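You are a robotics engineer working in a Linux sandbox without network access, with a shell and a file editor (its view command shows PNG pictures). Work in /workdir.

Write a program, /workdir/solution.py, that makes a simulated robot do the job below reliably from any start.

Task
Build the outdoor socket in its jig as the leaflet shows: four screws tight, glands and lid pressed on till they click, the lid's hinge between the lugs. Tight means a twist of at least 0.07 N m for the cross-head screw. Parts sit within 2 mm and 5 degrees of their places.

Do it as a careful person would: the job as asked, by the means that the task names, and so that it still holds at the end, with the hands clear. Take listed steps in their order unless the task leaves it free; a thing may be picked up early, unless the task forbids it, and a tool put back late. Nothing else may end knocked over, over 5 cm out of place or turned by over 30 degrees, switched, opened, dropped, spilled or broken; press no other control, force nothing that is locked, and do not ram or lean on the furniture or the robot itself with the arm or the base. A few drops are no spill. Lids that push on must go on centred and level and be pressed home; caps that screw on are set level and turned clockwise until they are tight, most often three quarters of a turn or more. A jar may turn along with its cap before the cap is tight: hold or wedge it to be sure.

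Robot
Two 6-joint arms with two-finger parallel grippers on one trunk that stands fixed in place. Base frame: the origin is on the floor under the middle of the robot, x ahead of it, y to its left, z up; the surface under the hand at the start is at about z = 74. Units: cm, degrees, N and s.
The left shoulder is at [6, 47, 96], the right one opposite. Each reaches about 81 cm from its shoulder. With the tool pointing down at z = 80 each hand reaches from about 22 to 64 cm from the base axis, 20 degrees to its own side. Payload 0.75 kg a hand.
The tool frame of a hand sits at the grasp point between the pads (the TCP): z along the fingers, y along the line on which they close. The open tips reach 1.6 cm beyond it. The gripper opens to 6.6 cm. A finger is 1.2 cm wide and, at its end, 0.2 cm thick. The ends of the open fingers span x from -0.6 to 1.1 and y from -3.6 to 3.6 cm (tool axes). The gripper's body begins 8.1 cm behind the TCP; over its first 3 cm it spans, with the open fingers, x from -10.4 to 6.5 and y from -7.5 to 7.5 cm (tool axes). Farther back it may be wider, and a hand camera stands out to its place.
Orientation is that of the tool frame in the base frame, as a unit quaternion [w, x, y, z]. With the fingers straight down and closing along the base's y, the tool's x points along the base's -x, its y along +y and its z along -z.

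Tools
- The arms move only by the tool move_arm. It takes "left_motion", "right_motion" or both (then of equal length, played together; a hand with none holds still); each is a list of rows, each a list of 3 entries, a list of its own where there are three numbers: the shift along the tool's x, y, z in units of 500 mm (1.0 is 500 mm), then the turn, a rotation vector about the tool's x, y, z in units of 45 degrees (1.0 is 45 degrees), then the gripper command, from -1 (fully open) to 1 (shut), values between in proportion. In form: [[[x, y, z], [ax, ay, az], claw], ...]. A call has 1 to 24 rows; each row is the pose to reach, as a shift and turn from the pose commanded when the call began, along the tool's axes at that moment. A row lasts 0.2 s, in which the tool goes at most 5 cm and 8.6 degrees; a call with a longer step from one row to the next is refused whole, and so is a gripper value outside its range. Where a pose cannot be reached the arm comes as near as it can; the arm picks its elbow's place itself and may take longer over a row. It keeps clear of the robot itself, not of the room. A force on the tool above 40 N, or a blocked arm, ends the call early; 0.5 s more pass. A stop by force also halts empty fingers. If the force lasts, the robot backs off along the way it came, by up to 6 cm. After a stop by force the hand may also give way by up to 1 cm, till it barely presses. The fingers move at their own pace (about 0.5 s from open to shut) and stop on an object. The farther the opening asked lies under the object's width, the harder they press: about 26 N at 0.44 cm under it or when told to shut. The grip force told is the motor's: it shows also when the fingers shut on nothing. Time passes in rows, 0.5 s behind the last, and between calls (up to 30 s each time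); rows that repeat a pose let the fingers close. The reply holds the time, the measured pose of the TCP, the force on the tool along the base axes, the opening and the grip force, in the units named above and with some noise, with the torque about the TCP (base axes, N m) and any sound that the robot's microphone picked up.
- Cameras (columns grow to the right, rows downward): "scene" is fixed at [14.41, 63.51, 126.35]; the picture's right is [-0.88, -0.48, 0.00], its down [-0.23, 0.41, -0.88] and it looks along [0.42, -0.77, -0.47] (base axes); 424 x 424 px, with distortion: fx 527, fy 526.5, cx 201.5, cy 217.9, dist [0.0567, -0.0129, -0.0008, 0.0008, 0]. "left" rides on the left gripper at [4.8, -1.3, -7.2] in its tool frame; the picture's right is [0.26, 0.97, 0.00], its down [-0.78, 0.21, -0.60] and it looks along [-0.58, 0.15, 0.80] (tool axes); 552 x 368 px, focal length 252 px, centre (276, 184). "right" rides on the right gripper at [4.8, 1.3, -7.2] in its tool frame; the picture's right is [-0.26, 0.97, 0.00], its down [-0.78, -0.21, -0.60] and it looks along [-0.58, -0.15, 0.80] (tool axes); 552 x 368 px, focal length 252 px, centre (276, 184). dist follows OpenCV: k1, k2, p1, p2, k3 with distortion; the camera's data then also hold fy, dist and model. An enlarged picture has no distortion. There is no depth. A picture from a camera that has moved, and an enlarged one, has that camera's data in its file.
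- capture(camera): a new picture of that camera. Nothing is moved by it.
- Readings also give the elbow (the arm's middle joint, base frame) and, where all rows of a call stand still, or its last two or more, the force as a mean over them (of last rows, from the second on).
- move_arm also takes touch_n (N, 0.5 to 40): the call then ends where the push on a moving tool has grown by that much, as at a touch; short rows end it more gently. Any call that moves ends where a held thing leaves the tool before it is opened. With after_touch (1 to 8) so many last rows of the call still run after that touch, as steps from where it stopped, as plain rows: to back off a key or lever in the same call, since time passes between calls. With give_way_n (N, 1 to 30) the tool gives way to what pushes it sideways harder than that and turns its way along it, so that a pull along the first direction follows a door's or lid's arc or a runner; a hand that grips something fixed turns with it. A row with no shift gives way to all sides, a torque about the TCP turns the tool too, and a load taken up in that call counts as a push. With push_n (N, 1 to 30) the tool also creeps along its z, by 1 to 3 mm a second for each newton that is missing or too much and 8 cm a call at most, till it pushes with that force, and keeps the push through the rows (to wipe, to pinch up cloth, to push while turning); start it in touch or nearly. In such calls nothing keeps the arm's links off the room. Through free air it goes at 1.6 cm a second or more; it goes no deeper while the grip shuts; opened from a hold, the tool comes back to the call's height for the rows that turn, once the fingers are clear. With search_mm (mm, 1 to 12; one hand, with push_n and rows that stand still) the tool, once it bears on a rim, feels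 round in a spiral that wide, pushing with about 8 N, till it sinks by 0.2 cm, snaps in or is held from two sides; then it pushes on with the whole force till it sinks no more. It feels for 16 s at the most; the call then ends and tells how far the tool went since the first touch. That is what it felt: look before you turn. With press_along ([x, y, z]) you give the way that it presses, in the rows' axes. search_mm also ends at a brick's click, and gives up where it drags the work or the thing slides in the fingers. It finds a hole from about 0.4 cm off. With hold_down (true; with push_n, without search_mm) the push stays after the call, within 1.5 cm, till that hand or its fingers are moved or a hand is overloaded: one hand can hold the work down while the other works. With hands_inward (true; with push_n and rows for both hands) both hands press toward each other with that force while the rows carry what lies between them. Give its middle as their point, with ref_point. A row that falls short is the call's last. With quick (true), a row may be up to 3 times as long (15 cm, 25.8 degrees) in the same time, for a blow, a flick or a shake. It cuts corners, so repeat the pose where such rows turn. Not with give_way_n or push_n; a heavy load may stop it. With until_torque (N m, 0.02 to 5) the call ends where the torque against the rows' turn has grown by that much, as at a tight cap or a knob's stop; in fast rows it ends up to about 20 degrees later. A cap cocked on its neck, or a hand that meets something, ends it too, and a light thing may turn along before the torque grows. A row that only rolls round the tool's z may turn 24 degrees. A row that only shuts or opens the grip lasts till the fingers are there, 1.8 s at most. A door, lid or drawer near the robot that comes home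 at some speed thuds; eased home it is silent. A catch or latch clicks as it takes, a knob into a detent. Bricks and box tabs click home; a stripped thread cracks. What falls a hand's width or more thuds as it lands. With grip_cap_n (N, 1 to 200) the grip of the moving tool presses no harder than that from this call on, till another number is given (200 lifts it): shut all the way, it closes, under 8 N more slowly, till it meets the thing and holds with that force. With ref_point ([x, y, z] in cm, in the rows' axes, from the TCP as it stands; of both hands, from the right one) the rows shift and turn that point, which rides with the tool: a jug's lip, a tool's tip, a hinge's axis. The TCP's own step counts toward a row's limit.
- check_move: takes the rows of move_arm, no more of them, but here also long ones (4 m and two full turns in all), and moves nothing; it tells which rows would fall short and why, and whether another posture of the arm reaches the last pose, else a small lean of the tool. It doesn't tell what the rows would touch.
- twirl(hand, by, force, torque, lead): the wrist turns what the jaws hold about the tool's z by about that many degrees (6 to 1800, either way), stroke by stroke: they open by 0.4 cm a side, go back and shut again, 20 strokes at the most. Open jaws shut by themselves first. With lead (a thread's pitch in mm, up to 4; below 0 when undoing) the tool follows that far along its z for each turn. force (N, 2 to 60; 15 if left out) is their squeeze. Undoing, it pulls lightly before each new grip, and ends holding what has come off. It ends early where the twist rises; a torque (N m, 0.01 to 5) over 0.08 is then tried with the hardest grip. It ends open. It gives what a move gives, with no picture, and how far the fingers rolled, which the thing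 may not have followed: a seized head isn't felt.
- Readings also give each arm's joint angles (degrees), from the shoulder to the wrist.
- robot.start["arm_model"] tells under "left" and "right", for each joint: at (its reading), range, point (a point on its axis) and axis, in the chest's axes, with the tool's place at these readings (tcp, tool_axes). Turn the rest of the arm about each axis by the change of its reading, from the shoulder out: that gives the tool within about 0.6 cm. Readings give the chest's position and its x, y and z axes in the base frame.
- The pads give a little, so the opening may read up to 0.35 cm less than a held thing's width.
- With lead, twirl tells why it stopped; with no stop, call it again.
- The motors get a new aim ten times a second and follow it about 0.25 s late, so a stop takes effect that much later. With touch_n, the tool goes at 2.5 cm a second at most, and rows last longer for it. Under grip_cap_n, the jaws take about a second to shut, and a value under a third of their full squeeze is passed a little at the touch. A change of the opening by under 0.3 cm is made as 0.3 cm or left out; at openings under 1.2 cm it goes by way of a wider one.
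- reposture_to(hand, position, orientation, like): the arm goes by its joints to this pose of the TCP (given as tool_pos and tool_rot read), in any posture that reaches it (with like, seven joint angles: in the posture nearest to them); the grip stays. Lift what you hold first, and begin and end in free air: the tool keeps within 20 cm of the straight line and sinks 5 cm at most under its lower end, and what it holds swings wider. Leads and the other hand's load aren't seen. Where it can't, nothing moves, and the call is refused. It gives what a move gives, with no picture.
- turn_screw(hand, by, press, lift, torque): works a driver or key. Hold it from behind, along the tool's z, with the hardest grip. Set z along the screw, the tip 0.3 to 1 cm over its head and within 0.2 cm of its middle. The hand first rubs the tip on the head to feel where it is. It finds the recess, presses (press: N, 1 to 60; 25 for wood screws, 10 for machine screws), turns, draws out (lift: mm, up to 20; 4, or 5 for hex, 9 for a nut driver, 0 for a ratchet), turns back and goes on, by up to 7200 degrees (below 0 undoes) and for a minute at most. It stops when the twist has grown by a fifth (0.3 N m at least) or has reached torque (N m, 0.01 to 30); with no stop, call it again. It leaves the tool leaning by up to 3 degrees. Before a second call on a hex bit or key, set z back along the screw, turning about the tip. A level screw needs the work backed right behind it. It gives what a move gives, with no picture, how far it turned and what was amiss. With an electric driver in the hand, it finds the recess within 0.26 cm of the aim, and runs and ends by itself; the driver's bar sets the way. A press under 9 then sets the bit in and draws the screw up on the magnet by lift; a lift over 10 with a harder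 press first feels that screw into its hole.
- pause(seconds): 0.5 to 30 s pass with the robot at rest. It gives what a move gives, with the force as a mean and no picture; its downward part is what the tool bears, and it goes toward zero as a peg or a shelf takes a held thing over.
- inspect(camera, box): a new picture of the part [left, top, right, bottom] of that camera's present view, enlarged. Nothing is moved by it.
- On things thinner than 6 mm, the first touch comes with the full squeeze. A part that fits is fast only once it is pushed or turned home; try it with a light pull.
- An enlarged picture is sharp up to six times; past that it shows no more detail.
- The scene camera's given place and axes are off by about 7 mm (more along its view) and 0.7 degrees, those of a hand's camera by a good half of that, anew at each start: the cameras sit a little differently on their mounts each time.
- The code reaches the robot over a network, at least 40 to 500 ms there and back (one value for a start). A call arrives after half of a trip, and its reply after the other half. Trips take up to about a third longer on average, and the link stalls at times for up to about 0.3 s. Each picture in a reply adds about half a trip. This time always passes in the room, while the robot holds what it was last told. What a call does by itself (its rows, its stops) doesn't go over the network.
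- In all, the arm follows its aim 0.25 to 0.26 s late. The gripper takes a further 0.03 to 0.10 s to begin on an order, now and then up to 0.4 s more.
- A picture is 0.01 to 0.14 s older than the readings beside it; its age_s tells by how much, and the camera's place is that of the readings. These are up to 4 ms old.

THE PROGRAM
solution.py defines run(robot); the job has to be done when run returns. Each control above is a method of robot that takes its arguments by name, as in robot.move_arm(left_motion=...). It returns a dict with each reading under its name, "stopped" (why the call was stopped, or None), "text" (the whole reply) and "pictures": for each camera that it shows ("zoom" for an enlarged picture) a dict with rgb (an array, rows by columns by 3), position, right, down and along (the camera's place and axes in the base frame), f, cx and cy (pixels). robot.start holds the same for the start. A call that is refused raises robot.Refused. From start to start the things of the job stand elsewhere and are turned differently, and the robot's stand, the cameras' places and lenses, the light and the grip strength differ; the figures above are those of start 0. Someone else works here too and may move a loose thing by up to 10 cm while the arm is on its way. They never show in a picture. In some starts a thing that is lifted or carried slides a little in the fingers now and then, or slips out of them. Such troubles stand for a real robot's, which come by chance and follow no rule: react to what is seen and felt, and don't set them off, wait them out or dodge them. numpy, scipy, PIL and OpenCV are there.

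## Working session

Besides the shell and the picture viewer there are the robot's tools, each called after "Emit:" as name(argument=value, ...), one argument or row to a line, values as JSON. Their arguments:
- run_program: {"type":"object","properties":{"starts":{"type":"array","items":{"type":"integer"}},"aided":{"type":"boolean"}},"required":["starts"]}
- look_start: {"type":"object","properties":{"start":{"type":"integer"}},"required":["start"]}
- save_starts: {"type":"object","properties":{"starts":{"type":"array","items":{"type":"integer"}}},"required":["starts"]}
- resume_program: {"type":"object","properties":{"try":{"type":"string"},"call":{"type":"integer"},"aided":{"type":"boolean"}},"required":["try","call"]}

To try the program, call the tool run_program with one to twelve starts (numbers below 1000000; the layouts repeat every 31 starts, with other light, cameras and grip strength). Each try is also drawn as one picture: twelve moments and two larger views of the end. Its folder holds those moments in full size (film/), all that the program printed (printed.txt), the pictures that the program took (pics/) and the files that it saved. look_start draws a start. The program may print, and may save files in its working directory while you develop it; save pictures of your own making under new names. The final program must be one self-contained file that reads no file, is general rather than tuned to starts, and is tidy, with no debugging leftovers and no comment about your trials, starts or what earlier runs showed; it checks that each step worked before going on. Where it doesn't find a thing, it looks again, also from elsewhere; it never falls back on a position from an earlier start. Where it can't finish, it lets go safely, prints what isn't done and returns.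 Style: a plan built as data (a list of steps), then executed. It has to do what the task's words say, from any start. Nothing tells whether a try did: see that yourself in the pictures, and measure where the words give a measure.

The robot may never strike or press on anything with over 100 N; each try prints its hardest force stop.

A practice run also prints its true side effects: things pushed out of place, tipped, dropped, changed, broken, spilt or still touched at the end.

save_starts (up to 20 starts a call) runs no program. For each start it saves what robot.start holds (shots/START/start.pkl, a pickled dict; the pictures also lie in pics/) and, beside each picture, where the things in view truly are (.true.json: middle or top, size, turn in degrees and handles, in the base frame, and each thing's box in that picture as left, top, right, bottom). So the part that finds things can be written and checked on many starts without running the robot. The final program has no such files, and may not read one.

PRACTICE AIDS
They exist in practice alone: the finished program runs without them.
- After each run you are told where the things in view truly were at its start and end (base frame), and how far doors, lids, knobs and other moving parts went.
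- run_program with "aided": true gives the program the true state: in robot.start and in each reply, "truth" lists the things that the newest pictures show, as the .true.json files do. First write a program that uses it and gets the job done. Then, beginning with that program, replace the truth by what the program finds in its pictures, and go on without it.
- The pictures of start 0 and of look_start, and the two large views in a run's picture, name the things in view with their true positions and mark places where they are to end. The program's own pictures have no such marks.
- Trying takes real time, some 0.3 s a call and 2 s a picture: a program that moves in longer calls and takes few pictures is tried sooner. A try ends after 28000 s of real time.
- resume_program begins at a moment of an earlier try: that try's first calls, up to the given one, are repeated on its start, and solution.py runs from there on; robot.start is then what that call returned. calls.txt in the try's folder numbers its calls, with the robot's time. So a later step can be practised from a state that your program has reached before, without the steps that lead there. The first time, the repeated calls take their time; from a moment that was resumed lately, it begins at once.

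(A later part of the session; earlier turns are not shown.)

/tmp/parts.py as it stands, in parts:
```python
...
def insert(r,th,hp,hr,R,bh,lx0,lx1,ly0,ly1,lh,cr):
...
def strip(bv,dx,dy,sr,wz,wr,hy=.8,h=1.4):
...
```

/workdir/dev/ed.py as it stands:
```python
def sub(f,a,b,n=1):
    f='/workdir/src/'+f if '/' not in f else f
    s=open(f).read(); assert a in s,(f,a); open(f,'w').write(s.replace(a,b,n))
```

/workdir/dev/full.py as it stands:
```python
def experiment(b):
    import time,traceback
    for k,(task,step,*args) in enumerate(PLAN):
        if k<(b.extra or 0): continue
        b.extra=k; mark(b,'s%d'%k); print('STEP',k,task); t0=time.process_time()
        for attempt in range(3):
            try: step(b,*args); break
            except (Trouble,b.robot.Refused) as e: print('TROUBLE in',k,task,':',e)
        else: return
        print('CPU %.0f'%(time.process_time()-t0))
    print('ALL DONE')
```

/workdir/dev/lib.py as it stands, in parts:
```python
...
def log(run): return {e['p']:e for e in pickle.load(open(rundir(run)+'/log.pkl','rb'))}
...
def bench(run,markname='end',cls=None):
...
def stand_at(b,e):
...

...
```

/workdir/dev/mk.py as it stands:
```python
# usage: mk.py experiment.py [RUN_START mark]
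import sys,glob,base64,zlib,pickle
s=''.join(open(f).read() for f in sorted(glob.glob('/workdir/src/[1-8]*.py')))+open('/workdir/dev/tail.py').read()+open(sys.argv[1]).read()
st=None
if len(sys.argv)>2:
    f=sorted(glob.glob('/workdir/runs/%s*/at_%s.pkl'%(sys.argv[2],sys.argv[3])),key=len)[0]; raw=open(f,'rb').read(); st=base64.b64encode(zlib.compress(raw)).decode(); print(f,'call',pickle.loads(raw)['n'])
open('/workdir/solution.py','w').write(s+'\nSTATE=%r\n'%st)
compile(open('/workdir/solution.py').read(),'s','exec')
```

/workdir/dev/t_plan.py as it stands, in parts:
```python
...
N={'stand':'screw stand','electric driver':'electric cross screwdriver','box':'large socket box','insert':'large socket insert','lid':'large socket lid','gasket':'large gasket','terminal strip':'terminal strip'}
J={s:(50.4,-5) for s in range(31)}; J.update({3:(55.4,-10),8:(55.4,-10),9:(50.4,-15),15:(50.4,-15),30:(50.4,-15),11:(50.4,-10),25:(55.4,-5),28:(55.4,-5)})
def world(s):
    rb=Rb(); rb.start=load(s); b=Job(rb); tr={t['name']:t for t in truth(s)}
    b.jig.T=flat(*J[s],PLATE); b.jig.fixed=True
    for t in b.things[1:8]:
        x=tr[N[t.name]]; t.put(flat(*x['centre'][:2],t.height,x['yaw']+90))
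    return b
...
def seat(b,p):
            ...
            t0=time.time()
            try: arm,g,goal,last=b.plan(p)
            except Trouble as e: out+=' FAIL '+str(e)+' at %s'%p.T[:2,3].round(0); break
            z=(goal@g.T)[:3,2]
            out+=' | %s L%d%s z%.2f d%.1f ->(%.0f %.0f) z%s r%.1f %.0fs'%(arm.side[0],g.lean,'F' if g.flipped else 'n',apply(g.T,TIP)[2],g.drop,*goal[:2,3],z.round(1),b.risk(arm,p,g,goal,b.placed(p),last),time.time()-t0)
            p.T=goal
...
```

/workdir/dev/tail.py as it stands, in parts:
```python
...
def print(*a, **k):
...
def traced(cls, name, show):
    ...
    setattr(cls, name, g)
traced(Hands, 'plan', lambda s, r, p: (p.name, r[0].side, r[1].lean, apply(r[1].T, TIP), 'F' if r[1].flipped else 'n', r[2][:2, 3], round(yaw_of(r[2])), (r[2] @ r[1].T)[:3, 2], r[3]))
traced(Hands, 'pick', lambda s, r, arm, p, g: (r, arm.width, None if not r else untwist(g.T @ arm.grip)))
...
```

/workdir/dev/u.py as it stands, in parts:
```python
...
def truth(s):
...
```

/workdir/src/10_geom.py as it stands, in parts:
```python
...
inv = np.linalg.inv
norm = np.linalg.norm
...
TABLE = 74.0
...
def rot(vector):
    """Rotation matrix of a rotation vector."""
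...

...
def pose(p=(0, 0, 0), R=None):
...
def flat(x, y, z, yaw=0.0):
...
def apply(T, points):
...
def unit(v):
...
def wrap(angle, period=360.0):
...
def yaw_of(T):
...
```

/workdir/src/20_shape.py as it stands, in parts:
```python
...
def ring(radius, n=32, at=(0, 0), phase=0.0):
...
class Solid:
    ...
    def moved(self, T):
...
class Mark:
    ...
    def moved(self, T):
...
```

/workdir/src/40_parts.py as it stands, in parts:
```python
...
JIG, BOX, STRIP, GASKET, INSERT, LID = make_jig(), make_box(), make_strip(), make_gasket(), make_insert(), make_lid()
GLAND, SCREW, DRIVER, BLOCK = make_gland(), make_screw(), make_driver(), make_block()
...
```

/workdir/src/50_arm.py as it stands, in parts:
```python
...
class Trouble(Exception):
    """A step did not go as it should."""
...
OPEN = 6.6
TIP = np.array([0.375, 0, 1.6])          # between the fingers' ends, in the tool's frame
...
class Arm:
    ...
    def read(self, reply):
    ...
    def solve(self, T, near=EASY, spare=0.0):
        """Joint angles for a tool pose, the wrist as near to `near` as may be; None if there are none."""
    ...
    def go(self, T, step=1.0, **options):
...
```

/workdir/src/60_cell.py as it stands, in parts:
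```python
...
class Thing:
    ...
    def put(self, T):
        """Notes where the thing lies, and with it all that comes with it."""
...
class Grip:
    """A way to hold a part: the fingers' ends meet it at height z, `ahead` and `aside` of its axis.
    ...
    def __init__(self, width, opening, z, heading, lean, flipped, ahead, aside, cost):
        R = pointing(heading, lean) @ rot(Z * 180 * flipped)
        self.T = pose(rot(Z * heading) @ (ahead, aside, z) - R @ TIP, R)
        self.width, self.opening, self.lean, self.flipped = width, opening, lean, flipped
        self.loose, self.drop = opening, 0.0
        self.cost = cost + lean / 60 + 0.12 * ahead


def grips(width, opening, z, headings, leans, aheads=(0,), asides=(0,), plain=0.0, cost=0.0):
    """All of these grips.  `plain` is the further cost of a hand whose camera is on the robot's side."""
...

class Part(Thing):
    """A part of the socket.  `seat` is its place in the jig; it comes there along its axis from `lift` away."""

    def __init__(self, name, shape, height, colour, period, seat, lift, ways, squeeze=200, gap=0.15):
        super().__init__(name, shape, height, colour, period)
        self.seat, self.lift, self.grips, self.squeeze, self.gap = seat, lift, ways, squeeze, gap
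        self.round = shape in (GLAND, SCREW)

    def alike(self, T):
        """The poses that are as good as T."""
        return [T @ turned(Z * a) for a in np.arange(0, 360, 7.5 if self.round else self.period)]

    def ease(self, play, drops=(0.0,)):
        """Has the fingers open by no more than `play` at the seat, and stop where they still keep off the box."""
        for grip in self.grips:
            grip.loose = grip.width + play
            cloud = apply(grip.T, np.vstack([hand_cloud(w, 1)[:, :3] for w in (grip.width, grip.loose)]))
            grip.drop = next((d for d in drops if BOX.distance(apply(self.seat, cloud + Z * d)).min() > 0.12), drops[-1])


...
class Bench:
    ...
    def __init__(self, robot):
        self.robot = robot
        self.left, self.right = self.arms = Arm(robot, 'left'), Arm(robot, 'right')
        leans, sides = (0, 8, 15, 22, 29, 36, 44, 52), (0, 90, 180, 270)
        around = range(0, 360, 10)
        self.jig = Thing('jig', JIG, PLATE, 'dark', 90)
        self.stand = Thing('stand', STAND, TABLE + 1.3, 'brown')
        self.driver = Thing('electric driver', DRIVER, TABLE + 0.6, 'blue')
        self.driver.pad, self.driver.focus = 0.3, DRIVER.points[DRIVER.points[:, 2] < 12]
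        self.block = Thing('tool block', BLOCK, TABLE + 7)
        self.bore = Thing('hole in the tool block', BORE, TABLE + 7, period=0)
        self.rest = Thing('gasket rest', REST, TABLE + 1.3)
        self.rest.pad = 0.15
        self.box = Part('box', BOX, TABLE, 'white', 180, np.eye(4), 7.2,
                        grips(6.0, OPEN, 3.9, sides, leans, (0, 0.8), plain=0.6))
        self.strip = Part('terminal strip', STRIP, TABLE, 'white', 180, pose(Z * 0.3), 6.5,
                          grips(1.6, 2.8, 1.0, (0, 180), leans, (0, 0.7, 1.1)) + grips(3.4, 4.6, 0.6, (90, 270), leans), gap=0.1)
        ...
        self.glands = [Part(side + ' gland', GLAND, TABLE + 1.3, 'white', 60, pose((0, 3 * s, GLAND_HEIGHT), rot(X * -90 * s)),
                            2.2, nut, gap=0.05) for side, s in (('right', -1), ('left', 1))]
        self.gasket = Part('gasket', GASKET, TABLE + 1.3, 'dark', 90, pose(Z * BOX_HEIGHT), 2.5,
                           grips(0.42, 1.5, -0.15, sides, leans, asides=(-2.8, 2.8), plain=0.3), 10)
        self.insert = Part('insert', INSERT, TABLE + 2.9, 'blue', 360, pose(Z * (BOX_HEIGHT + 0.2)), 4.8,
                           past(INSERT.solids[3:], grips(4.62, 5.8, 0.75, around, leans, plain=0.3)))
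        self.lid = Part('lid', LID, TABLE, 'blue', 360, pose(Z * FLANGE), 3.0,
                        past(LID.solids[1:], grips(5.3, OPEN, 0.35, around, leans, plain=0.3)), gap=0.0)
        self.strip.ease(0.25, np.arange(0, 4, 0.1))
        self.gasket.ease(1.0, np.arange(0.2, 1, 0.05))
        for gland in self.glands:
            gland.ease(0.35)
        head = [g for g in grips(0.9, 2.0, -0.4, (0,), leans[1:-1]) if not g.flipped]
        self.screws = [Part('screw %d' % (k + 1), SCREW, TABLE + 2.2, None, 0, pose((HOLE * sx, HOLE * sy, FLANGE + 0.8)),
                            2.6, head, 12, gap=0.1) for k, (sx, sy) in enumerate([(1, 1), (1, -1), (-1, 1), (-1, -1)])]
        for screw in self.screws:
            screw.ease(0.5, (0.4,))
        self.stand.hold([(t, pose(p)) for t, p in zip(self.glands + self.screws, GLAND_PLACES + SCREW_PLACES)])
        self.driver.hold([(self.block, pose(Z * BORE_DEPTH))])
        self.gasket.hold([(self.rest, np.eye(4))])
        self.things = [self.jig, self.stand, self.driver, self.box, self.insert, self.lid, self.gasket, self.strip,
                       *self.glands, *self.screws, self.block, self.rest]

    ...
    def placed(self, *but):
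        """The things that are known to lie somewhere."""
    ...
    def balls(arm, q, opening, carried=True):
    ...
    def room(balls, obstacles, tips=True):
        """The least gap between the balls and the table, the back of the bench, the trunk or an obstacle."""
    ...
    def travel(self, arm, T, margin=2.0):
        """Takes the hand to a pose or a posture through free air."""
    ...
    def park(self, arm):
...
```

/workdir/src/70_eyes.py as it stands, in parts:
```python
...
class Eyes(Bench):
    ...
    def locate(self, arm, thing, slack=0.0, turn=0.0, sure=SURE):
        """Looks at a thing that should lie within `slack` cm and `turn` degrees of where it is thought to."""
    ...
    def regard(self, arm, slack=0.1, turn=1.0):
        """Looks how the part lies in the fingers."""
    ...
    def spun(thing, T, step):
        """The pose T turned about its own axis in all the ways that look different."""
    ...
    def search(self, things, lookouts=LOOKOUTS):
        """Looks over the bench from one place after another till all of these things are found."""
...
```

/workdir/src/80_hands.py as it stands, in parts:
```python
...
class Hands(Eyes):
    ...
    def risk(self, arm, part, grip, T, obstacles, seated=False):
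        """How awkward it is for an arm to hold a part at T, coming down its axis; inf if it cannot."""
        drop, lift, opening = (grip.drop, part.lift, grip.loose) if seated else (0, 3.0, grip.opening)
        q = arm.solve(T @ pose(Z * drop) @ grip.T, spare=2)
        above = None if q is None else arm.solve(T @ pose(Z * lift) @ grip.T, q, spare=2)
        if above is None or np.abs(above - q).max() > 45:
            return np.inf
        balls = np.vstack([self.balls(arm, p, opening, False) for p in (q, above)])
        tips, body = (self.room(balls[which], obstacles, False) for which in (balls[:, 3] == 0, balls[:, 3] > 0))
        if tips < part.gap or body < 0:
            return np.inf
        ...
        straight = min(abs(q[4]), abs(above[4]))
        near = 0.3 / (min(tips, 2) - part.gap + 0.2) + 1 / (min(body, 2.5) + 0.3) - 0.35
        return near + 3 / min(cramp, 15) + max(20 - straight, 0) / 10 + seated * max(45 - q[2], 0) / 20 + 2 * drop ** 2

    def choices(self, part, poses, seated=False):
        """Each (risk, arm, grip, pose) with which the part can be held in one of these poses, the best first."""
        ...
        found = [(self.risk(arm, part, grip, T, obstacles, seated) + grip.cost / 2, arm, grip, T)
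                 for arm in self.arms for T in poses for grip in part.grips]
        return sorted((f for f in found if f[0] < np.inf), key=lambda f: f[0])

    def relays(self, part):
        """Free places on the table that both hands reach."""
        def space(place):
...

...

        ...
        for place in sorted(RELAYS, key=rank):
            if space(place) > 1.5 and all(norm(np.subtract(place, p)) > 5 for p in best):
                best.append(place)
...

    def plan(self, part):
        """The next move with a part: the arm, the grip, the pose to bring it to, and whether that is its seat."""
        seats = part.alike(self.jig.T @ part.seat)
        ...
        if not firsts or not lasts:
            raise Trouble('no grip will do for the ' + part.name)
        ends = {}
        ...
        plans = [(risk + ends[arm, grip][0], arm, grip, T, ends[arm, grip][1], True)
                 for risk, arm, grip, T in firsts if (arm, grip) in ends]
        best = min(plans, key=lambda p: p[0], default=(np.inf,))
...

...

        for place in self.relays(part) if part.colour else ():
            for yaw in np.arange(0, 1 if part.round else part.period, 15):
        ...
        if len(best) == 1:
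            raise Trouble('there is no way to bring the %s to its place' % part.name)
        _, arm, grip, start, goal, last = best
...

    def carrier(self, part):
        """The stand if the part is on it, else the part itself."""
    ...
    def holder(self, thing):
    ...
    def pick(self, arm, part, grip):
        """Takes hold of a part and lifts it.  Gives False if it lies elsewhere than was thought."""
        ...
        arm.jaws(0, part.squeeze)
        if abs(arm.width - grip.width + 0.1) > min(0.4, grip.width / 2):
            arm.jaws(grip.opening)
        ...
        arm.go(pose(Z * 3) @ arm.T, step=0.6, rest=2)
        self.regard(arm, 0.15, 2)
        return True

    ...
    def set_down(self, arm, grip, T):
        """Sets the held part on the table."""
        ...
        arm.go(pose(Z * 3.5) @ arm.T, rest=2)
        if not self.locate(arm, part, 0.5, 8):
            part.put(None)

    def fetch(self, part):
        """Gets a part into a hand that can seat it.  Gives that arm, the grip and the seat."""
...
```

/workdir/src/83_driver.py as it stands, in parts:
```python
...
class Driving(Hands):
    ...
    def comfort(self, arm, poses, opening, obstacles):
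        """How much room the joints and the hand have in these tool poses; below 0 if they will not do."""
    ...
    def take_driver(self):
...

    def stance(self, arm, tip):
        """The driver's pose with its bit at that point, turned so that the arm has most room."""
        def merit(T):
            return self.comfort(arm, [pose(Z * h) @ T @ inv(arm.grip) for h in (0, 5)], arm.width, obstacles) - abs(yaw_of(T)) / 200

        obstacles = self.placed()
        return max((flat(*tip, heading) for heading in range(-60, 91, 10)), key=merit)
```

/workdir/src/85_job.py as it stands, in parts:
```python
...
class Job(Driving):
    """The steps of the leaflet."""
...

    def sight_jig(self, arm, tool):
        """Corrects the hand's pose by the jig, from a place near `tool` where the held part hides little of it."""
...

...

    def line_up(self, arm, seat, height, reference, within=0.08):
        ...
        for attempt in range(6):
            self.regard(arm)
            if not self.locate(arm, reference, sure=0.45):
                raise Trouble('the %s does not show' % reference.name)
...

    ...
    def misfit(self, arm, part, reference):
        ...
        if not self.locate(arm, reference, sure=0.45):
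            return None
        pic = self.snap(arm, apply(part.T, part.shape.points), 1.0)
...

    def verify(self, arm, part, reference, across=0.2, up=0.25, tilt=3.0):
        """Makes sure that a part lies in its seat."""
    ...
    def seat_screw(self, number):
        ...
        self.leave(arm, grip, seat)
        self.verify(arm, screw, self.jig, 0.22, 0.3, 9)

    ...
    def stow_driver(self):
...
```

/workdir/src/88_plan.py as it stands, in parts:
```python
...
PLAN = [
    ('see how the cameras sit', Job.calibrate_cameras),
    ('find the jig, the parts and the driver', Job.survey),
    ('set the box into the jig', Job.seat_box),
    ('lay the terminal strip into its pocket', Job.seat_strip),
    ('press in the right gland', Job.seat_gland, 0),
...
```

```bash
cd /workdir; export OMP_NUM_THREADS=1 OPENBLAS_NUM_THREADS=1; cat > dev/moved.py <<'E'
import sys; sys.path.insert(0,'/workdir/dev')
from lib import *
L=log(sys.argv[1]); last={}
for p,e in L.items():
    for t in e['truth'] or []:
        if any(k in t['name'] for k in sys.argv[2:]) and 'shaft' not in t['name']:
            c=np.r_[t['centre'],t.get('yaw',0)/5,(t.get('tilt') or 0)/5]
            if t['name'] not in last or np.abs(c-last[t['name']][0]).max()>.25: print('p%d n%d (last seen n%s)'%(p,e['n'],last.get(t['name'],(0,0))[1]),t['name'],t['centre'],t.get('yaw'),t.get('tilt'))
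            else: c=last[t['name']][0]
            last[t['name']]=(c,e['n'])
E
python3 dev/moved.py 049_start1 electric stand; sed -n '/STEP 3/,$p' runs/049_start1/dev.txt | cut -c1-170 | grep -v "feel left\|line up" | head -50
```

```text
p2 n6 (last seen n0) electric cross screwdriver [60.3, -21.0, 89.9] -93.0 0
p2 n6 (last seen n0) screw stand [39.8, -21.7, 74.6] -117.0 0
p64 n214 (last seen n205) screw stand [40.3, -21.7, 74.6] -117.0 0
p70 n236 (last seen n229) electric cross screwdriver [60.7, -20.7, 89.9] -106.0 2
STEP 3 press in the right gland
[197] plan ('right gland', 'right', 37, array([ 0.13, -0.  ,  0.84]), 'F', array([50.75, -8.07]), -75, array([ 0.16,  0.8 , -0.58]), True)
[198] jaws (3.0, 2.99)
  [202 p61] r sees stand 0.75 n392 reach 3.4 d [0.34 0.4  0.21] [-0.5 -0.8  0.5]
  [203 p62] r sees right gland 0.94 n332 reach 0.5 d [-0.11  0.01  0.33] [ 0.3 -0.2  0.1]
  [205 p63] r sees right gland 0.94 n377 reach 0.5 d [ 0.01 -0.02  0.01] [ 0.1  0.4 -0. ]
[207] settle (array([ 0.04, -0.07,  0.08]), array([-0.37, -0.01, -0.08]))
[208] jaws (0, 0.0)
[209] jaws (3.0, 2.99)
[210] pick (False, 2.99, None)
[210] plan ('right gland', 'right', 44, array([-0.11,  0.06,  0.72]), 'n', array([50.75, -8.07]), 120, array([-0.  ,  0.72, -0.69]), True)
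[211] jaws (3.0, 2.99)
  [214 p64] r sees stand 0.76 n447 reach 3.5 d [ 0.08 -0.08 -0.39] [0.7 0.1 0.7]
  [215 p65] r sees right gland 0.88 n239 reach 0.5 d [ 0.11 -0.17  0.15] [ 0.6  0.4 -0.3]
  [217 p66] r sees right gland 0.87 n174 reach 0.4 d [-0.05  0.13 -0.06] [-0.3  0.1  0. ]
[221] settle (array([ 0.07, -0.02,  0.05]), array([-0.28, -0.25, -0.03]))
[223] jaws (0, 2.12)
  [225 p67] r sees right gland 0.70 n289 reach 0.3 d [-0.07  0.07 -0.08] [4.  3.  0.3]
[225] pick (True, 2.12, array([-0.15,  0.07, -0.14,  2.44,  4.85,  0.35]))
  [229 p68] r sees jig 0.66 n738 reach 2.5 d [-0.6   0.25 -0.38] [-2.  -0.2  1.3]
  [231] STOPPED stopped in row 6 (right hand): the held thing left the tool; the commanded pose is now the measured one
TROUBLE in 3 press in the right gland : the right gland slipped out of the fingers
  [236 p70] r sees jig 0.78 n319 reach 3.8 d [ 0.81 -0.21 -0.29] [ 1.4  2.7 -1. ]
  [237 p71] r sees right gland 0.19 n153 reach 1.0 d [-3.79 -2.47  3.62] [ 0.5 -0.1  3.4]
  [241 p73] r sees jig 0.70 n1181 reach 3.0 d [-0.23 -0.07 -0.23] [-0.5 -2.5 -0.4]
  [245 p75] l sees jig 0.81 n346 reach 3.8 d [-0.46  0.11 -0.23] [0.5 2.2 0.1]
  [246 p76] l sees right gland 0.26 n120 reach 1.0 d [-2.26 -0.58  2.48] [0.1 0.2 3.3]
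  [247 p77] l sees right gland 0.16 n106 reach 1.0 d [ 0.18  0.28 -0.34] [-0.   0.3 -4.5]
  [251 p79] l sees jig 0.72 n789 reach 2.4 d [-0.01  0.16 -0.41] [ 0.2 -1.3 -0.4]
  [252 p80] l sees right gland 0.23 n127 reach 1.0 d [-6.42 -0.29  8.77] [-0.2  0.1 -2.7]
  [256 p82] r sees jig 0.79 n1016 reach 3.2 d [ 0.26 -0.02  0.06] [ 0.2 -0.5 -0.1]
  [257 p83] r sees right gland 0.44 n180 reach 1.0 d [ 0.35 -0.19 -0.82] [ 1.2 -1.3 -4.4]
  [258 p84] r sees right gland 0.22 n161 reach 1.0 d [-0.73  0.22  0.58] [ 0.3 -0.5  3.9]
  [264 p86] l sees jig 0.77 n1254 reach 3.1 d [-0.07 -0.04  0.09] [-0.1 -0.2  0.4]
  [265 p87] l sees right gland 0.60 n107 reach 1.0 d [-0.45  0.95  1.24] [ 0.8 -1.1 -3.2]
  [266 p88] l sees right gland 0.19 n172 reach 1.0 d [ 0.9   1.49 -1.85] [-0.5 -1.3  2.4]
  [270 p90] r sees jig 0.00 n0 reach 3.2 d [-0. -0.  0.] [ 0. -0. -0.]
  [271 p91] r sees right gland 0.25 n133 reach 1.0 d [-0.19  1.09  0.11] [0.9 0.2 1. ]
  [272 p92] r sees right gland 0.28 n131 reach 1.0 d [0.21 0.29 0.15] [ 3.4  3.1 -3. ]
  [276 p94] l sees jig 0.00 n0 reach 4.1 d [ 0. -0.  0.] [-0.  0. -0.]
  [282 p96] l sees jig 0.75 n903 reach 1.9 d [-0.07 -0.26  0.08] [-0.4  0.1 -0.2]
  [283 p97] l sees right gland 0.37 n87 reach 1.0 d [ 2.15  1.09 -2.17] [-0.3  0.1 -2.4]
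  [289 p99] r sees jig 0.76 n885 reach 1.7 d [0.24 0.   0.03] [-0.2 -0.4  0.2]
  [290 p100] r sees right gland 0.46 n171 reach 1.0 d [ 0.87 -0.19 -1.24] [ 3.1  0.6 -2.7]
  [291 p101] r sees right gland 0.20 n68 reach 1.0 d [ 3.82  5.91 -3.72] [ 0.8 -0.7 -3.1]
  [295 p103] r sees jig 0.69 n1050 reach 3.7 d [-0.36  0.02 -0.16] [-0.1  0.6  0.2]
TROUBLE in 3 press in the right gland : could not find the right gland
  [302 p106] r sees jig 0.80 n288 reach 2.9 d [ 0.21  0.11 -0.32] [0.9 3.6 0.3]
  [303 p107] r sees right gland 0.21 n153 reach 1.0 d [-1.42 -1.67  1.33] [-0.3 -0.7 -1.5]
  [307 p109] r sees jig 0.71 n1216 reach 2.8 d [-0.13 -0.03 -0.23] [-0.8 -3.4 -0.4]
```

```bash
cd /workdir; export OMP_NUM_THREADS=1 OPENBLAS_NUM_THREADS=1; cat > /tmp/w.py <<'E'
import sys; sys.path.insert(0,'/workdir/dev')
from t_plan import *
for s in (1,17,21):
    b=bench('049_start%d'%s,'s3'); tr={t['name']:t for t in truth(s)}; off=np.r_[J[s]]-b.jig.T[:2,3]
    print(s,'jig off',off)
    b=bench('049_start%d'%s,'s1')
    for t in b.things[1:8]:
        x=tr[N[t.name]]; print('   ',t.name,(t.T[:2,3]+off-x['centre'][:2]).round(2),round(wrap(yaw_of(t.T)-x['yaw']-90,t.period),1))
b=bench('049_start1','s3'); L=log('049_start1'); e=L[68]; arm=stand_at(b,e)
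g=[g for g in b.glands[0].grips if g.lean==44 and not g.flipped][1]
for h in (0,2.2):
  T=pose((50.75,-8.07-h,77.32))@pose(R=rot(X*90)); 
  best=min(b.glands[0].alike(T),key=lambda S:norm((S@g.T)[:3,2]-(0,.72,-.69))); q=arm.solve(best@g.T); B=b.balls(arm,q,2.2,False)
  print(q,{t.name:round(float(b.room(B,[t],False)),2) for t in (b.driver,b.block)})
print(e['q'],b.room(b.balls(arm,e['q'],2.2,False),[b.driver],False),arm.T[:3,3],arm.T[:3,2])
E
python3 /tmp/w.py; sed -n '226,236p' runs/049_start1/calls.txt; ls runs/049_start1/film
```

```text
1 jig off [-0.353  0.067]
    stand [-0.23 -0.22] -0.4
    electric driver [-0.   -0.15] 0.2
    box [-0.39  0.2 ] -0.5
    insert [-0.02  0.11] 0.5
    lid [-0.93  0.44] 0.9
    gasket [-0.25 -0.23] -0.5
    terminal strip [0.81 0.19] 89.3
17 jig off [-0.384  0.546]
    stand [-0.35 -0.07] 0.4
    electric driver [-0.17 -0.15] 0.3
    box [-0.32 -0.18] 0.4
    insert [-0.12  0.28] 90.3
    lid [-1.83  0.24] 1.2
    gasket [-1.54  0.68] 1.0
    terminal strip [0.35 0.36] 90.0
21 jig off [-0.268  0.153]
    stand [-0.62 -0.45] -0.1
    electric driver [-0.05 -0.18] -0.4
    box [-0.25 -0.18] -0.6
    insert [-0.21  0.26] -0.1
    lid [-0.69  0.26] 0.7
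    gasket [-0.18  0.16] -0.5
    terminal strip [-0.09  0.47] -90.0
[ 26.591 -29.088  67.895  61.47   47.292  72.897] {'electric driver': 2.17, 'tool block': 0.22}
[ 24.298 -30.544  71.024  62.11   48.058  69.774] {'electric driver': 0.82, 'tool block': 0.22}
[ 19.739 -40.275  87.54   71.523  51.194  56.189] 2.844832801818848 [ 46.929 -16.623  81.111] [-0.006  0.782 -0.624]
226 342.0 s check_move
227 347.4 s move_arm
228 352.8 s move_arm
229 352.8 s inspect
230 353.1 s check_move
231 355.6 s move_arm
232 355.8 s check_move
233 359.2 s move_arm
234 362.5 s move_arm
235 362.6 s inspect
236 362.7 s inspect
00_0s.png
01_27s.png
02_51s.png
03_74s.png
04_98s.png
05_127s.png
06_172s.png
07_215s.png
08_271s.png
09_342s.png
10_424s.png
11_516s.png
```

View /workdir/runs/049_start1/film/09_342s.png

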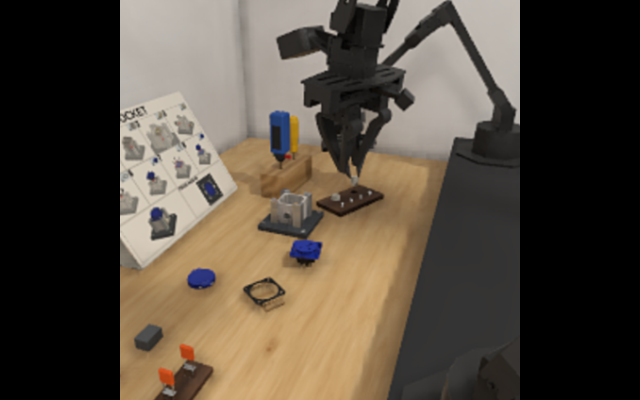

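```bash
cd /workdir; export OMP_NUM_THREADS=1 OPENBLAS_NUM_THREADS=1
python3 - <<'E'
import sys; sys.path.insert(0,'dev')
from ed import sub
sub('/workdir/dev/t_plan.py',"t.height,x['yaw']+90))","t.height,x['yaw']+90*(t is not b.strip)))")
sub('60_cell.py','''        self.loose, self.drop = opening, 0.0
''','''        self.loose, self.drop, self.least = opening, 0.0, max(width - 0.5, width / 2)
''')
sub('60_cell.py','''class Part(Thing):''','''def pinches(shape, least, z, headings, leans):
    """Grips on whatever stands out most, in which the part may turn till it is `least` wide.  They only serve to move it."""
    points, found = np.vstack([np.linspace(s.a, s.b, 9).reshape(-1, 3) for s in shape.solids]), []
    for heading, lean, flipped in itertools.product(headings, leans, (True, False)):
        x, y, depth = apply(inv(Grip(0, 0, z, heading, lean, flipped, 0, 0, 0).T), points).T
        back = TIP[2] - depth
        y = y[(back > -0.2) & (x > -0.35 - 0.36 * back) & (x < 1.1 + 0.205 * back)] * (-1 if flipped else 1)
        if np.ptp(y) < OPEN - 0.55:
            found.append(Grip(np.ptp(y), min(np.ptp(y) + 1.2, OPEN), z, heading, lean, flipped, 0, (y.min() + y.max()) / 2, 2))
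            found[-1].least = least - 0.5
    return found


class Part(Thing):''')
sub('60_cell.py','''        self.round = shape in (GLAND, SCREW)
''','''        self.round, self.pinches = shape in (GLAND, SCREW), []
''')
sub('60_cell.py','''        self.strip.ease(0.25''','''        self.strip.pinches = pinches(STRIP, 1.6, 0.85, [h for h in around if 0 < abs(wrap(h, 180)) < 50], leans[2:])
        self.insert.pinches = pinches(INSERT, 4.62, 0.85, [h for h in around if abs(wrap(h, 180)) > 40], leans[2:])
        self.lid.pinches = pinches(LID, 5.3, 0.4, [h for h in around if abs(wrap(h, 180)) > 30], leans[2:])
        self.strip.ease(0.25''')
sub('60_cell.py','''        head = [g for g in grips(0.9, 2.0, -0.4, (0,), leans[1:-1]) if not g.flipped]''',
'''        head = [g for z, cost in ((-0.4, 0), (-0.3, 0.8)) for g in grips(0.9, 1.6, z, (0,), leans[1:-1], cost=cost) if not g.flipped]''')
sub('60_cell.py','2.6, head, 12, gap=0.1)','2.6, head, 12, gap=0.02)')
sub('60_cell.py','screw.ease(0.5, (0.4,))','screw.ease(0.4, (0.4,))')
sub('60_cell.py','self.driver.pad, self.driver.focus = 0.3,','self.driver.pad, self.driver.focus = 1.3,')
sub('80_hands.py','''                 for arm in self.arms for T in poses for grip in part.grips]''','''                 for arm in self.arms for T in poses for grip in part.grips + ([] if seated else part.pinches)]''')
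sub('80_hands.py','''        if abs(arm.width - grip.width + 0.1) > min(0.4, grip.width / 2):''','''        if not grip.least < arm.width < grip.width + 0.3:''')
E
sed -i 's/x\[.centre.\]\[:2\]/x["centre"][:2]/' dev/t_plan.py
(ONLY=strip,insert,lid,right,"screw 1" python3 dev/t_plan.py $(seq 0 15) > /tmp/p0.txt 2>&1 &); time ONLY=strip,insert,lid,right,"screw 1" python3 dev/t_plan.py $(seq 16 30) > /tmp/p1.txt 2>&1; sleep 15; cat /tmp/p0.txt /tmp/p1.txt | grep "FAIL\|Err" | cut -c1-150;  cat /tmp/p0.txt /tmp/p1.txt | grep right | cut -c1-150
```

```text
 0 insert FAIL no grip will do for the insert at [61. -7.]
 3 insert FAIL no grip will do for the insert at [65. -5.]
 7 insert FAIL no grip will do for the insert at [59. -6.]
 9 right  FAIL no grip will do for the right gland at [ 40. -38.]
 9 lid    FAIL no grip will do for the lid at [59. -5.]
10 termin FAIL no grip will do for the terminal strip at [61.  2.]
23 insert FAIL no grip will do for the insert at [63.  0.]
27 termin FAIL no grip will do for the terminal strip at [ 63. -11.]
29 termin FAIL no grip will do for the terminal strip at [61. -4.]
 0 right  | r L37F z0.84 d0.0 ->(50 -8) z[ 0.3  0.8 -0.5] r2.2 3s
 1 right  | r L37F z0.84 d0.0 ->(50 -8) z[ 0.2  0.8 -0.6] r4.5 3s
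 2 right  | r L37F z0.84 d0.0 ->(50 -8) z[ 0.3  0.8 -0.5] r2.1 2s
 3 right  | r L44F z0.84 d0.0 ->(55 -13) z[-0.   0.7 -0.7] r1.9 2s
 4 right  | r L44F z0.84 d0.0 ->(50 -8) z[ 0.5  0.7 -0.5] r2.0 2s
 5 right  | r L37F z0.84 d0.0 ->(50 -8) z[ 0.3  0.8 -0.5] r2.1 3s
 6 right  | r L30F z0.60 d0.0 ->(50 -8) z[-0.   0.9 -0.5] r1.4 2s
 7 right  | r L37F z0.84 d0.0 ->(50 -8) z[ 0.2  0.8 -0.6] r2.1 3s
 8 right  | r L44n z0.72 d0.0 ->(55 -13) z[ 0.5  0.7 -0.5] r2.4 3s
 9 right  FAIL no grip will do for the right gland at [ 40. -38.]
10 right  | r L44F z0.84 d0.0 ->(50 -8) z[ 0.5  0.7 -0.5] r2.8 2s
11 right  | r L37F z0.72 d0.0 ->(50 -13) z[-0.   0.8 -0.6] r2.4 3s
12 right  | r L44n z0.72 d0.0 ->(50 -8) z[-0.   0.7 -0.7] r3.1 3s
13 right  | r L37F z0.84 d0.0 ->(50 -8) z[ 0.2  0.8 -0.6] r2.9 3s
14 right  | r L30F z0.72 d0.0 ->(50 -8) z[ 0.1  0.9 -0.5] r2.2 3s
15 right  | r L51n z0.84 d0.0 ->(50 -18) z[ 0.5  0.6 -0.5] r3.2 3s
16 right  | r L37F z0.84 d0.0 ->(50 -8) z[ 0.2  0.8 -0.6] r3.1 3s
17 right  | r L30F z0.60 d0.0 ->(50 -8) z[-0.   0.9 -0.5] r1.4 2s
18 right  | r L37F z0.84 d0.0 ->(50 -8) z[ 0.3  0.8 -0.5] r2.1 3s
19 right  | r L44n z0.72 d0.0 ->(50 -8) z[-0.   0.7 -0.7] r3.9 3s
20 right  | r L30F z0.72 d0.0 ->(50 -8) z[ 0.2  0.9 -0.4] r2.0 3s
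21 right  | r L44n z0.72 d0.0 ->(50 -8) z[ 0.5  0.7 -0.5] r2.1 3s
22 right  | r L37F z0.84 d0.0 ->(50 -8) z[ 0.3  0.8 -0.5] r3.4 2s
23 right  | r L51n z0.84 d0.0 ->(50 -8) z[ 0.5  0.6 -0.5] r3.4 3s
24 right  | r L44F z0.84 d0.0 ->(50 -8) z[ 0.5  0.7 -0.5] r3.5 3s
25 right  | r L37F z0.84 d0.0 ->(55 -8) z[ 0.2  0.8 -0.6] r2.5 2s
26 right  | r L30F z0.72 d0.0 ->(50 -8) z[ 0.3  0.9 -0.4] r2.4 3s
27 right  | r L51n z0.84 d0.0 ->(50 -8) z[ 0.5  0.6 -0.5] r4.2 3s
28 right  | r L44n z0.72 d0.0 ->(55 -8) z[ 0.   0.7 -0.7] r3.2 2s
29 right  | r L37F z0.84 d0.0 ->(50 -8) z[ 0.2  0.8 -0.6] r2.0 3s
30 right  | r L37F z0.84 d0.0 ->(50 -18) z[ 0.2  0.8 -0.6] r3.4 3s
real	2m9.679s
user	2m8.827s
sys	0m0.052s
```

```bash
cd /workdir; export OMP_NUM_THREADS=1 OPENBLAS_NUM_THREADS=1; python3 - <<'E'
import sys; sys.path.insert(0,'dev')
from ed import sub
sub('60_cell.py','def pinches(shape, least, z, headings, leans):','def pinches(solids, least, z, headings, leans):')
sub('60_cell.py','for s in shape.solids]), []','for s in solids]), []')
sub('60_cell.py','pinches(STRIP, 1.6','pinches(STRIP.solids, 1.6')
sub('60_cell.py','pinches(INSERT, 4.62','pinches(INSERT.solids[1:2] + INSERT.solids[3:], 4.62')
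sub('60_cell.py','pinches(LID, 5.3','pinches(LID.solids, 5.3')
sub('60_cell.py','self.driver.pad, self.driver.focus = 1.3,','self.driver.pad, self.driver.focus = 0.6,')
sub('80_hands.py','''        return near + 3 / min''','''        near += 2.5 * max(1.5 - self.room(balls[balls[:, 3] > 0], [t for t in obstacles if t is self.driver]), 0)
        return near + 3 / min''')
sub('80_hands.py','''    def relays(self, part):
        """Free places on the table that both hands reach."""''','''    def relays(self, part, away):
        """Free places on the table that both hands reach, at least so far from where the part is."""''')
sub('80_hands.py','''            if space(place) > 1.5 and all(norm(np.subtract(place, p)) > 5 for p in best):''',
'''            if space(place) > 1.5 and norm(part.T[:2, 3] - place) > away and all(norm(np.subtract(place, p)) > 5 for p in best):''')
sub('80_hands.py','''    def plan(self, part):
        """The next move with a part: the arm, the grip, the pose to bring it to, and whether that is its seat."""''',
'''    def plan(self, part, aside=False):
        """The next move with a part: the arm, the grip, the pose to bring it to, and whether that is its seat.

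        None if there is no way.  With `aside` the part is only to be put elsewhere on the table.
        """''')
sub('80_hands.py','''            raise Trouble('no grip will do for the ' + part.name)''','''            return None''')
sub('80_hands.py','''if (arm, grip) in ends]''','''if (arm, grip) in ends and not aside]''')
sub('80_hands.py','''self.relays(part) if''','''self.relays(part, 12 * aside) if''')
sub('80_hands.py','''            raise Trouble('there is no way to bring the %s to its place' % part.name)''','''            return None''')
sub('80_hands.py','''        if not self.locate(arm, part, 0.5, 8):
            part.put(None)
''','''        if not self.locate(arm, part, 0.8, 48 if grip.rough else 8):
            part.put(None)
''')
sub('80_hands.py','''        self.regard(arm, 0.15, 2)
        return True''','''        if not grip.rough:
            self.regard(arm, 0.15, 2)
        return True''')
sub('80_hands.py','''        self.regard(arm)
        tool, foot''','''        if not grip.rough:
            self.regard(arm)
        tool, foot''')
sub('60_cell.py','''found[-1].least = least - 0.5''','''found[-1].least, found[-1].rough = least - 0.5, True''')
sub('60_cell.py','''        self.loose, self.drop, self.least = opening, 0.0, max(width - 0.5, width / 2)
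''','''        self.loose, self.drop = opening, 0.0
        self.least, self.rough = max(width - 0.5, width / 2), False
''')
s=open('src/80_hands.py').read(); i=s.index('    def fetch(self'); open('src/80_hands.py','w').write(s[:i].rstrip()+'\n')
sub('85_job.py','''    def sight_jig(''','''    def fetch(self, part, aside=False):
        """Gets a part into a hand that can seat it, and gives that arm, the grip and the seat.  Or only puts it aside."""
        for _ in range(10):
            if not self.holder(part):
                self.search([self.carrier(part)])
                self.errand = self.plan(part, aside)
                if not self.errand:
                    self.make_way(part)
                    continue
                if not self.pick(self.errand[0], part, self.errand[1]):
                    continue
            arm, grip, goal, last = self.errand
            if not last:
                self.set_down(arm, grip, goal)
            if last or aside:
                return arm, grip, goal
        raise Trouble('could not get hold of the ' + part.name)

    def make_way(self, part):
        """Puts aside what keeps the hands from a part or its seat, or else rakes the part out to where they reach it."""
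        for other in (self.strip, self.gasket, self.insert, self.lid):
            if other is not part and other.T is not None and not other.fixed:
                T, other.T = other.T, None
                helps = self.plan(part)
                other.T = T
                if helps and self.plan(other, True):
                    self.fetch(other, True)
                    return
        if not part.pinches or not self.choices(part, [self.jig.T @ part.seat], True):
            raise Trouble('there is no way to bring the %s to its place' % part.name)
        self.rake(part)
        self.stow_driver()

    def sight_jig(''')
sub('83_driver.py','''    def stance(self, arm, tip):
        """The driver's pose with its bit at that point, turned so that the arm has most room."""
        def merit(T):
            return self.comfort(arm, [pose(Z * h) @ T @ inv(arm.grip) for h in (0, 5)], arm.width, obstacles) - abs(yaw_of(T)) / 200

        obstacles = self.placed()
        return max((flat(*tip, heading) for heading in range(-60, 91, 10)), key=merit)
''','''    def stance(self, arm, tip, stroke=np.zeros(3)):
        """The driver's pose with its bit at that point, turned so that the arm has most room there and after a stroke."""
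        def merit(T):
            poses = [pose(shift) @ T @ inv(arm.grip) for shift in (Z * 5, Z * 0, stroke)]
            return self.comfort(arm, poses, arm.width, obstacles) - abs(yaw_of(T)) / 200

        obstacles = self.placed()
        return max((flat(*tip, heading) for heading in range(-60, 91, 10)), key=merit)

    def clearing(self, part):
        """The nearest place where a hand gets at a part from many sides, and to which it can slide straight."""
        def free(shift):
            points = [apply(pose(shift * k) @ part.T, part.spots) + Z * 0.3 for k in np.linspace(0, 1, 10)]
            gaps = [self.room(np.c_[p, np.zeros(len(p))], obstacles, False) for p in points]
            return all(gap > min(gaps[0] - 0.05 + 0.15 * k, 1.0) for k, gap in enumerate(gaps))

        def sides(shift):
            T = pose(part.T[:3, 3] + shift)
            return len({heading for heading, grip in probes for arm in self.arms
                        if self.risk(arm, part, grip, T, obstacles) < 1.5})

        obstacles, z = self.placed(part), apply(part.grips[0].T, TIP)[2]
        probes = [(heading, grip) for heading in range(-90, 91, 15) for grip in grips(0, OPEN, z, (heading,), (22, 36, 48))]
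        for shift in (np.r_[way, 0] * far for far in range(3, 28, 2) for way in ring(1, 24)):
            if free(shift) and sides(shift) >= 5:
                return part.T[:3, 3] + shift
        raise Trouble('there is no room to move the %s to' % part.name)

    def rake(self, part):
        """Pushes a part over the table with the driver's bit, stroke by stroke, to where a hand reaches it."""
        def stroke():
            way = unit(goal - part.T[:3, 3])
            behind = -((apply(part.T, part.shape.points) - part.T[:3, 3]) @ way).min() + 1.0
            tip = part.T[:3, 3] - way * behind
            return np.r_[tip[:2], max(part.height - 1.0, TABLE + 0.35)], way * min(norm(goal - part.T[:3, 3]) + 1, 4.2)

        goal = self.clearing(part)
        arm = self.holder(self.driver) or self.take_driver()
        for _ in range(20):
            if norm(goal - part.T[:3, 3]) < 1.5:
                return
            T = self.stance(arm, *stroke())
            self.travel(arm, pose(Z * 3) @ T @ inv(arm.grip), 1.0)
            self.regard(arm)
            before = part.T[:3, 3]
            if not self.locate(arm, part, 1.0, 16):
                raise Trouble('the %s does not show' % part.name)
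            goal = goal + part.T[:3, 3] - before
            tip, shift = stroke()
            tool = pose(tip, T) @ inv(arm.grip)
            for step in (Z * 3, Z * 0, shift, shift * 0.85, shift * 0.85 + Z * 3):
                arm.go(pose(step) @ tool, step=0.4)
            part.T = pose(shift * 0.6) @ part.T
            if not self.locate(arm, part, 2.0, 56):
                part.T = None
                self.search([part])
''')
sub('/workdir/dev/tail.py',"traced(Hands, 'plan', lambda s, r, p: (p.name,","traced(Driving, 'clearing', lambda s, r, p: (p.T[:3, 3], r))\ntraced(Hands, 'plan', lambda s, r, p, *a: r and (p.name, a,")
sub('/workdir/dev/t_plan.py',"""            try: arm,g,goal,last=b.plan(p)
            except Trouble as e: out+=' FAIL '+str(e)+' at %s'%p.T[:2,3].round(0); break
""","""            r=b.plan(p)
            if not r:
                out+=' FAIL at %s'%p.T[:2,3].round(0)
                if p.pinches: c=b.clearing(p); out+=' rake to %s %.0fs'%(c.round(0),time.time()-t0); p.T=pose(c,p.T); continue
                break
            arm,g,goal,last=r; out+=' [%.1f]'%b.risk(arm,p,g,p.T,b.placed(p))
""")
sub('/workdir/dev/t_plan.py',"'F' if g.flipped else 'n',","('F' if g.flipped else 'n')+'R'*g.rough,")
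E
(ONLY=strip,insert,lid,right python3 dev/t_plan.py 0 2 3 7 9 10 > /tmp/p0.txt 2>&1 &); time ONLY=strip,insert,lid python3 dev/t_plan.py 16 19 23 25 27 29 30 > /tmp/p1.txt 2>&1; sleep 15; cat /tmp/p0.txt /tmp/p1.txt | grep "FAIL\|Err\|R z\|right" | cut -c1-230
```

```text
 0 right  [0.6] | r L37F z0.84 d0.0 ->(50 -8) z[ 0.3  0.8 -0.5] r2.1 3s
 0 insert [1.8] | r L29nR z0.85 d0.0 ->(29 -3) z[-0.2  0.5 -0.9] r0.4 1s [0.4] | r L15F z0.75 d0.0 ->(50 -5) z[ 0.2  0.1 -1. ] r0.8 1s
 2 right  [0.6] | r L37F z0.84 d0.0 ->(50 -8) z[ 0.3  0.8 -0.5] r2.1 3s
 2 insert [0.5] | l L36nR z0.85 d0.0 ->(35 0) z[ 0.6 -0.2 -0.8] r0.4 1s [0.4] | r L15F z0.75 d0.0 ->(50 -5) z[ 0.2  0.1 -1. ] r0.8 1s
 3 right  [0.8] | r L44F z0.84 d0.0 ->(55 -13) z[-0.   0.7 -0.7] r1.9 2s
 3 insert FAIL at [65. -5.] rake to [62.  6. 77.] 1s [0.5] | l L36F z0.75 d0.0 ->(29 -6) z[-0.1 -0.6 -0.8] r0.4 1s [0.4] | r L22F z0.75 d0.0 ->(55 -10) z[ 0.4  0.  -0.9] r0.7 1s
 7 right  [0.6] | r L37F z0.84 d0.0 ->(50 -8) z[ 0.2  0.8 -0.6] r2.1 3s
 7 insert FAIL at [59. -6.] rake to [62.  4. 77.] 2s [0.6] | l L36F z0.75 d0.0 ->(35 -0) z[-0.1 -0.6 -0.8] r0.4 1s [0.4] | r L15F z0.75 d0.0 ->(50 -5) z[ 0.2  0.1 -1. ] r0.8 1s
 9 right  [0.6] | r L37F z0.84 d0.0 ->(50 -18) z[ 0.3  0.8 -0.5] r4.6 3s
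 9 lid    FAIL at [59. -5.] rake to [56.  1. 74.] 2s [0.6] | l L29F z0.35 d0.0 ->(29 0) z[-0.4 -0.2 -0.9] r0.3 1s [0.3] | r L0F z0.35 d0.0 ->(50 -15) z[ 0.  0. -1.] r0.8 1s
10 termin FAIL at [61.  2.] rake to [61. 11. 74.] 1s [0.7] | l L44n z1.00 d3.0 ->(29 -6) z[-0.2 -0.7 -0.7] r0.4 1s [0.4] | r L15F z1.00 d1.1 ->(50 -5) z[ 0.3 -0.  -1. ] r4.3 1s
10 right  [0.6] | r L37F z0.84 d0.0 ->(50 -8) z[ 0.2  0.8 -0.6] r3.2 3s
16 insert [0.8] | r L22FR z0.85 d0.0 ->(29 -3) z[-0.1  0.4 -0.9] r0.4 1s [0.4] | r L15F z0.75 d0.0 ->(50 -5) z[ 0.2  0.1 -1. ] r0.8 1s
19 lid    [0.7] | l L44nR z0.40 d0.0 ->(29 3) z[-0.6 -0.3 -0.7] r0.4 2s [0.4] | r L15n z0.35 d0.0 ->(50 -5) z[ 0.2  0.1 -1. ] r1.1 1s
23 insert [1.6] | l L52nR z0.85 d0.0 ->(35 0) z[ 0.6 -0.5 -0.6] r0.4 1s [0.4] | r L15F z0.75 d0.0 ->(50 -5) z[ 0.2  0.1 -1. ] r0.8 1s
25 lid    [0.8] | l L36FR z0.40 d0.0 ->(29 -3) z[-0.4 -0.4 -0.8] r0.4 1s [0.4] | r L29F z0.35 d0.0 ->(55 -5) z[ 0.5  0.1 -0.9] r1.0 1s
27 termin FAIL at [ 63. -11.] rake to [58.  6. 74.] 2s [0.5] | l L29F z0.60 d3.5 ->(29 3) z[-0.2 -0.4 -0.9] r0.4 0s [0.4] | r L15F z1.00 d1.1 ->(50 -5) z[ 0.3 -0.  -1. ] r4.3 1s
29 termin FAIL at [61. -4.] rake to [61.  7. 74.] 1s [1.1] | l L44n z1.00 d3.0 ->(29 -12) z[-0.  -0.7 -0.7] r0.4 1s [0.4] | r L15F z1.00 d1.1 ->(50 -5) z[ 0.3  0.  -1. ] r4.3 1s
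30 termin [1.5] | l L44nR z0.85 d0.0 ->(29 -0) z[-0.2 -0.7 -0.7] r0.4 0s [0.4] | r L8n z1.00 d1.0 ->(50 -15) z[ 0.1  0.  -1. ] r3.4 1s
real	0m45.399s
user	0m45.050s
sys	0m0.080s
```

```bash
cd /workdir; export OMP_NUM_THREADS=1 OPENBLAS_NUM_THREADS=1; python3 - <<'E'
import sys; sys.path.insert(0,'dev')
from ed import sub
sub('85_job.py','self.verify(arm, screw, self.jig, 0.22, 0.3, 9)','self.verify(arm, screw, self.jig, 0.25, 0.3, 20)')
s=open('src/85_job.py').read().rstrip()+'''

    def give_up(self):
        """Puts down what the hands hold and takes them clear."""
        for arm in self.arms:
            with contextlib.suppress(Trouble, self.robot.Refused):
                if arm.held is self.driver:
                    self.stow_driver()
                elif arm.held:
                    arm.held.T = arm.T @ arm.grip
                    places = [p @ T for p in self.relays(arm.held, 0) for T in self.spun(arm.held, np.eye(4), 30)]
                    for place in [p for p in places if arm.solve(p @ inv(arm.grip), spare=5) is not None][:1]:
                        self.set_down(arm, self.errand[1], place)
                self.park(arm)
'''
open('src/85_job.py','w').write(s)
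open('src/90_run.py','w').write('''

def attempt(job, task, step, arguments):
    """Does a step, and again if it goes wrong.  Tells whether it worked in the end."""
    for _ in range(4):
        try:
            step(job, *arguments)
            return True
        except (Trouble, job.robot.Refused) as trouble:
            print('Trying to %s: %s' % (task, trouble))
    return False


def run(robot):
    job = Job(robot)
    for number, (task, step, *arguments) in enumerate(PLAN):
        if not attempt(job, task, step, arguments):
            job.give_up()
            print('Not done: ' + '; '.join(left[0] for left in PLAN[number:]))
            return
    print('The socket is built.')
''')
E
python3 dev/mk.py dev/full.py
```

```text
(no output)
```

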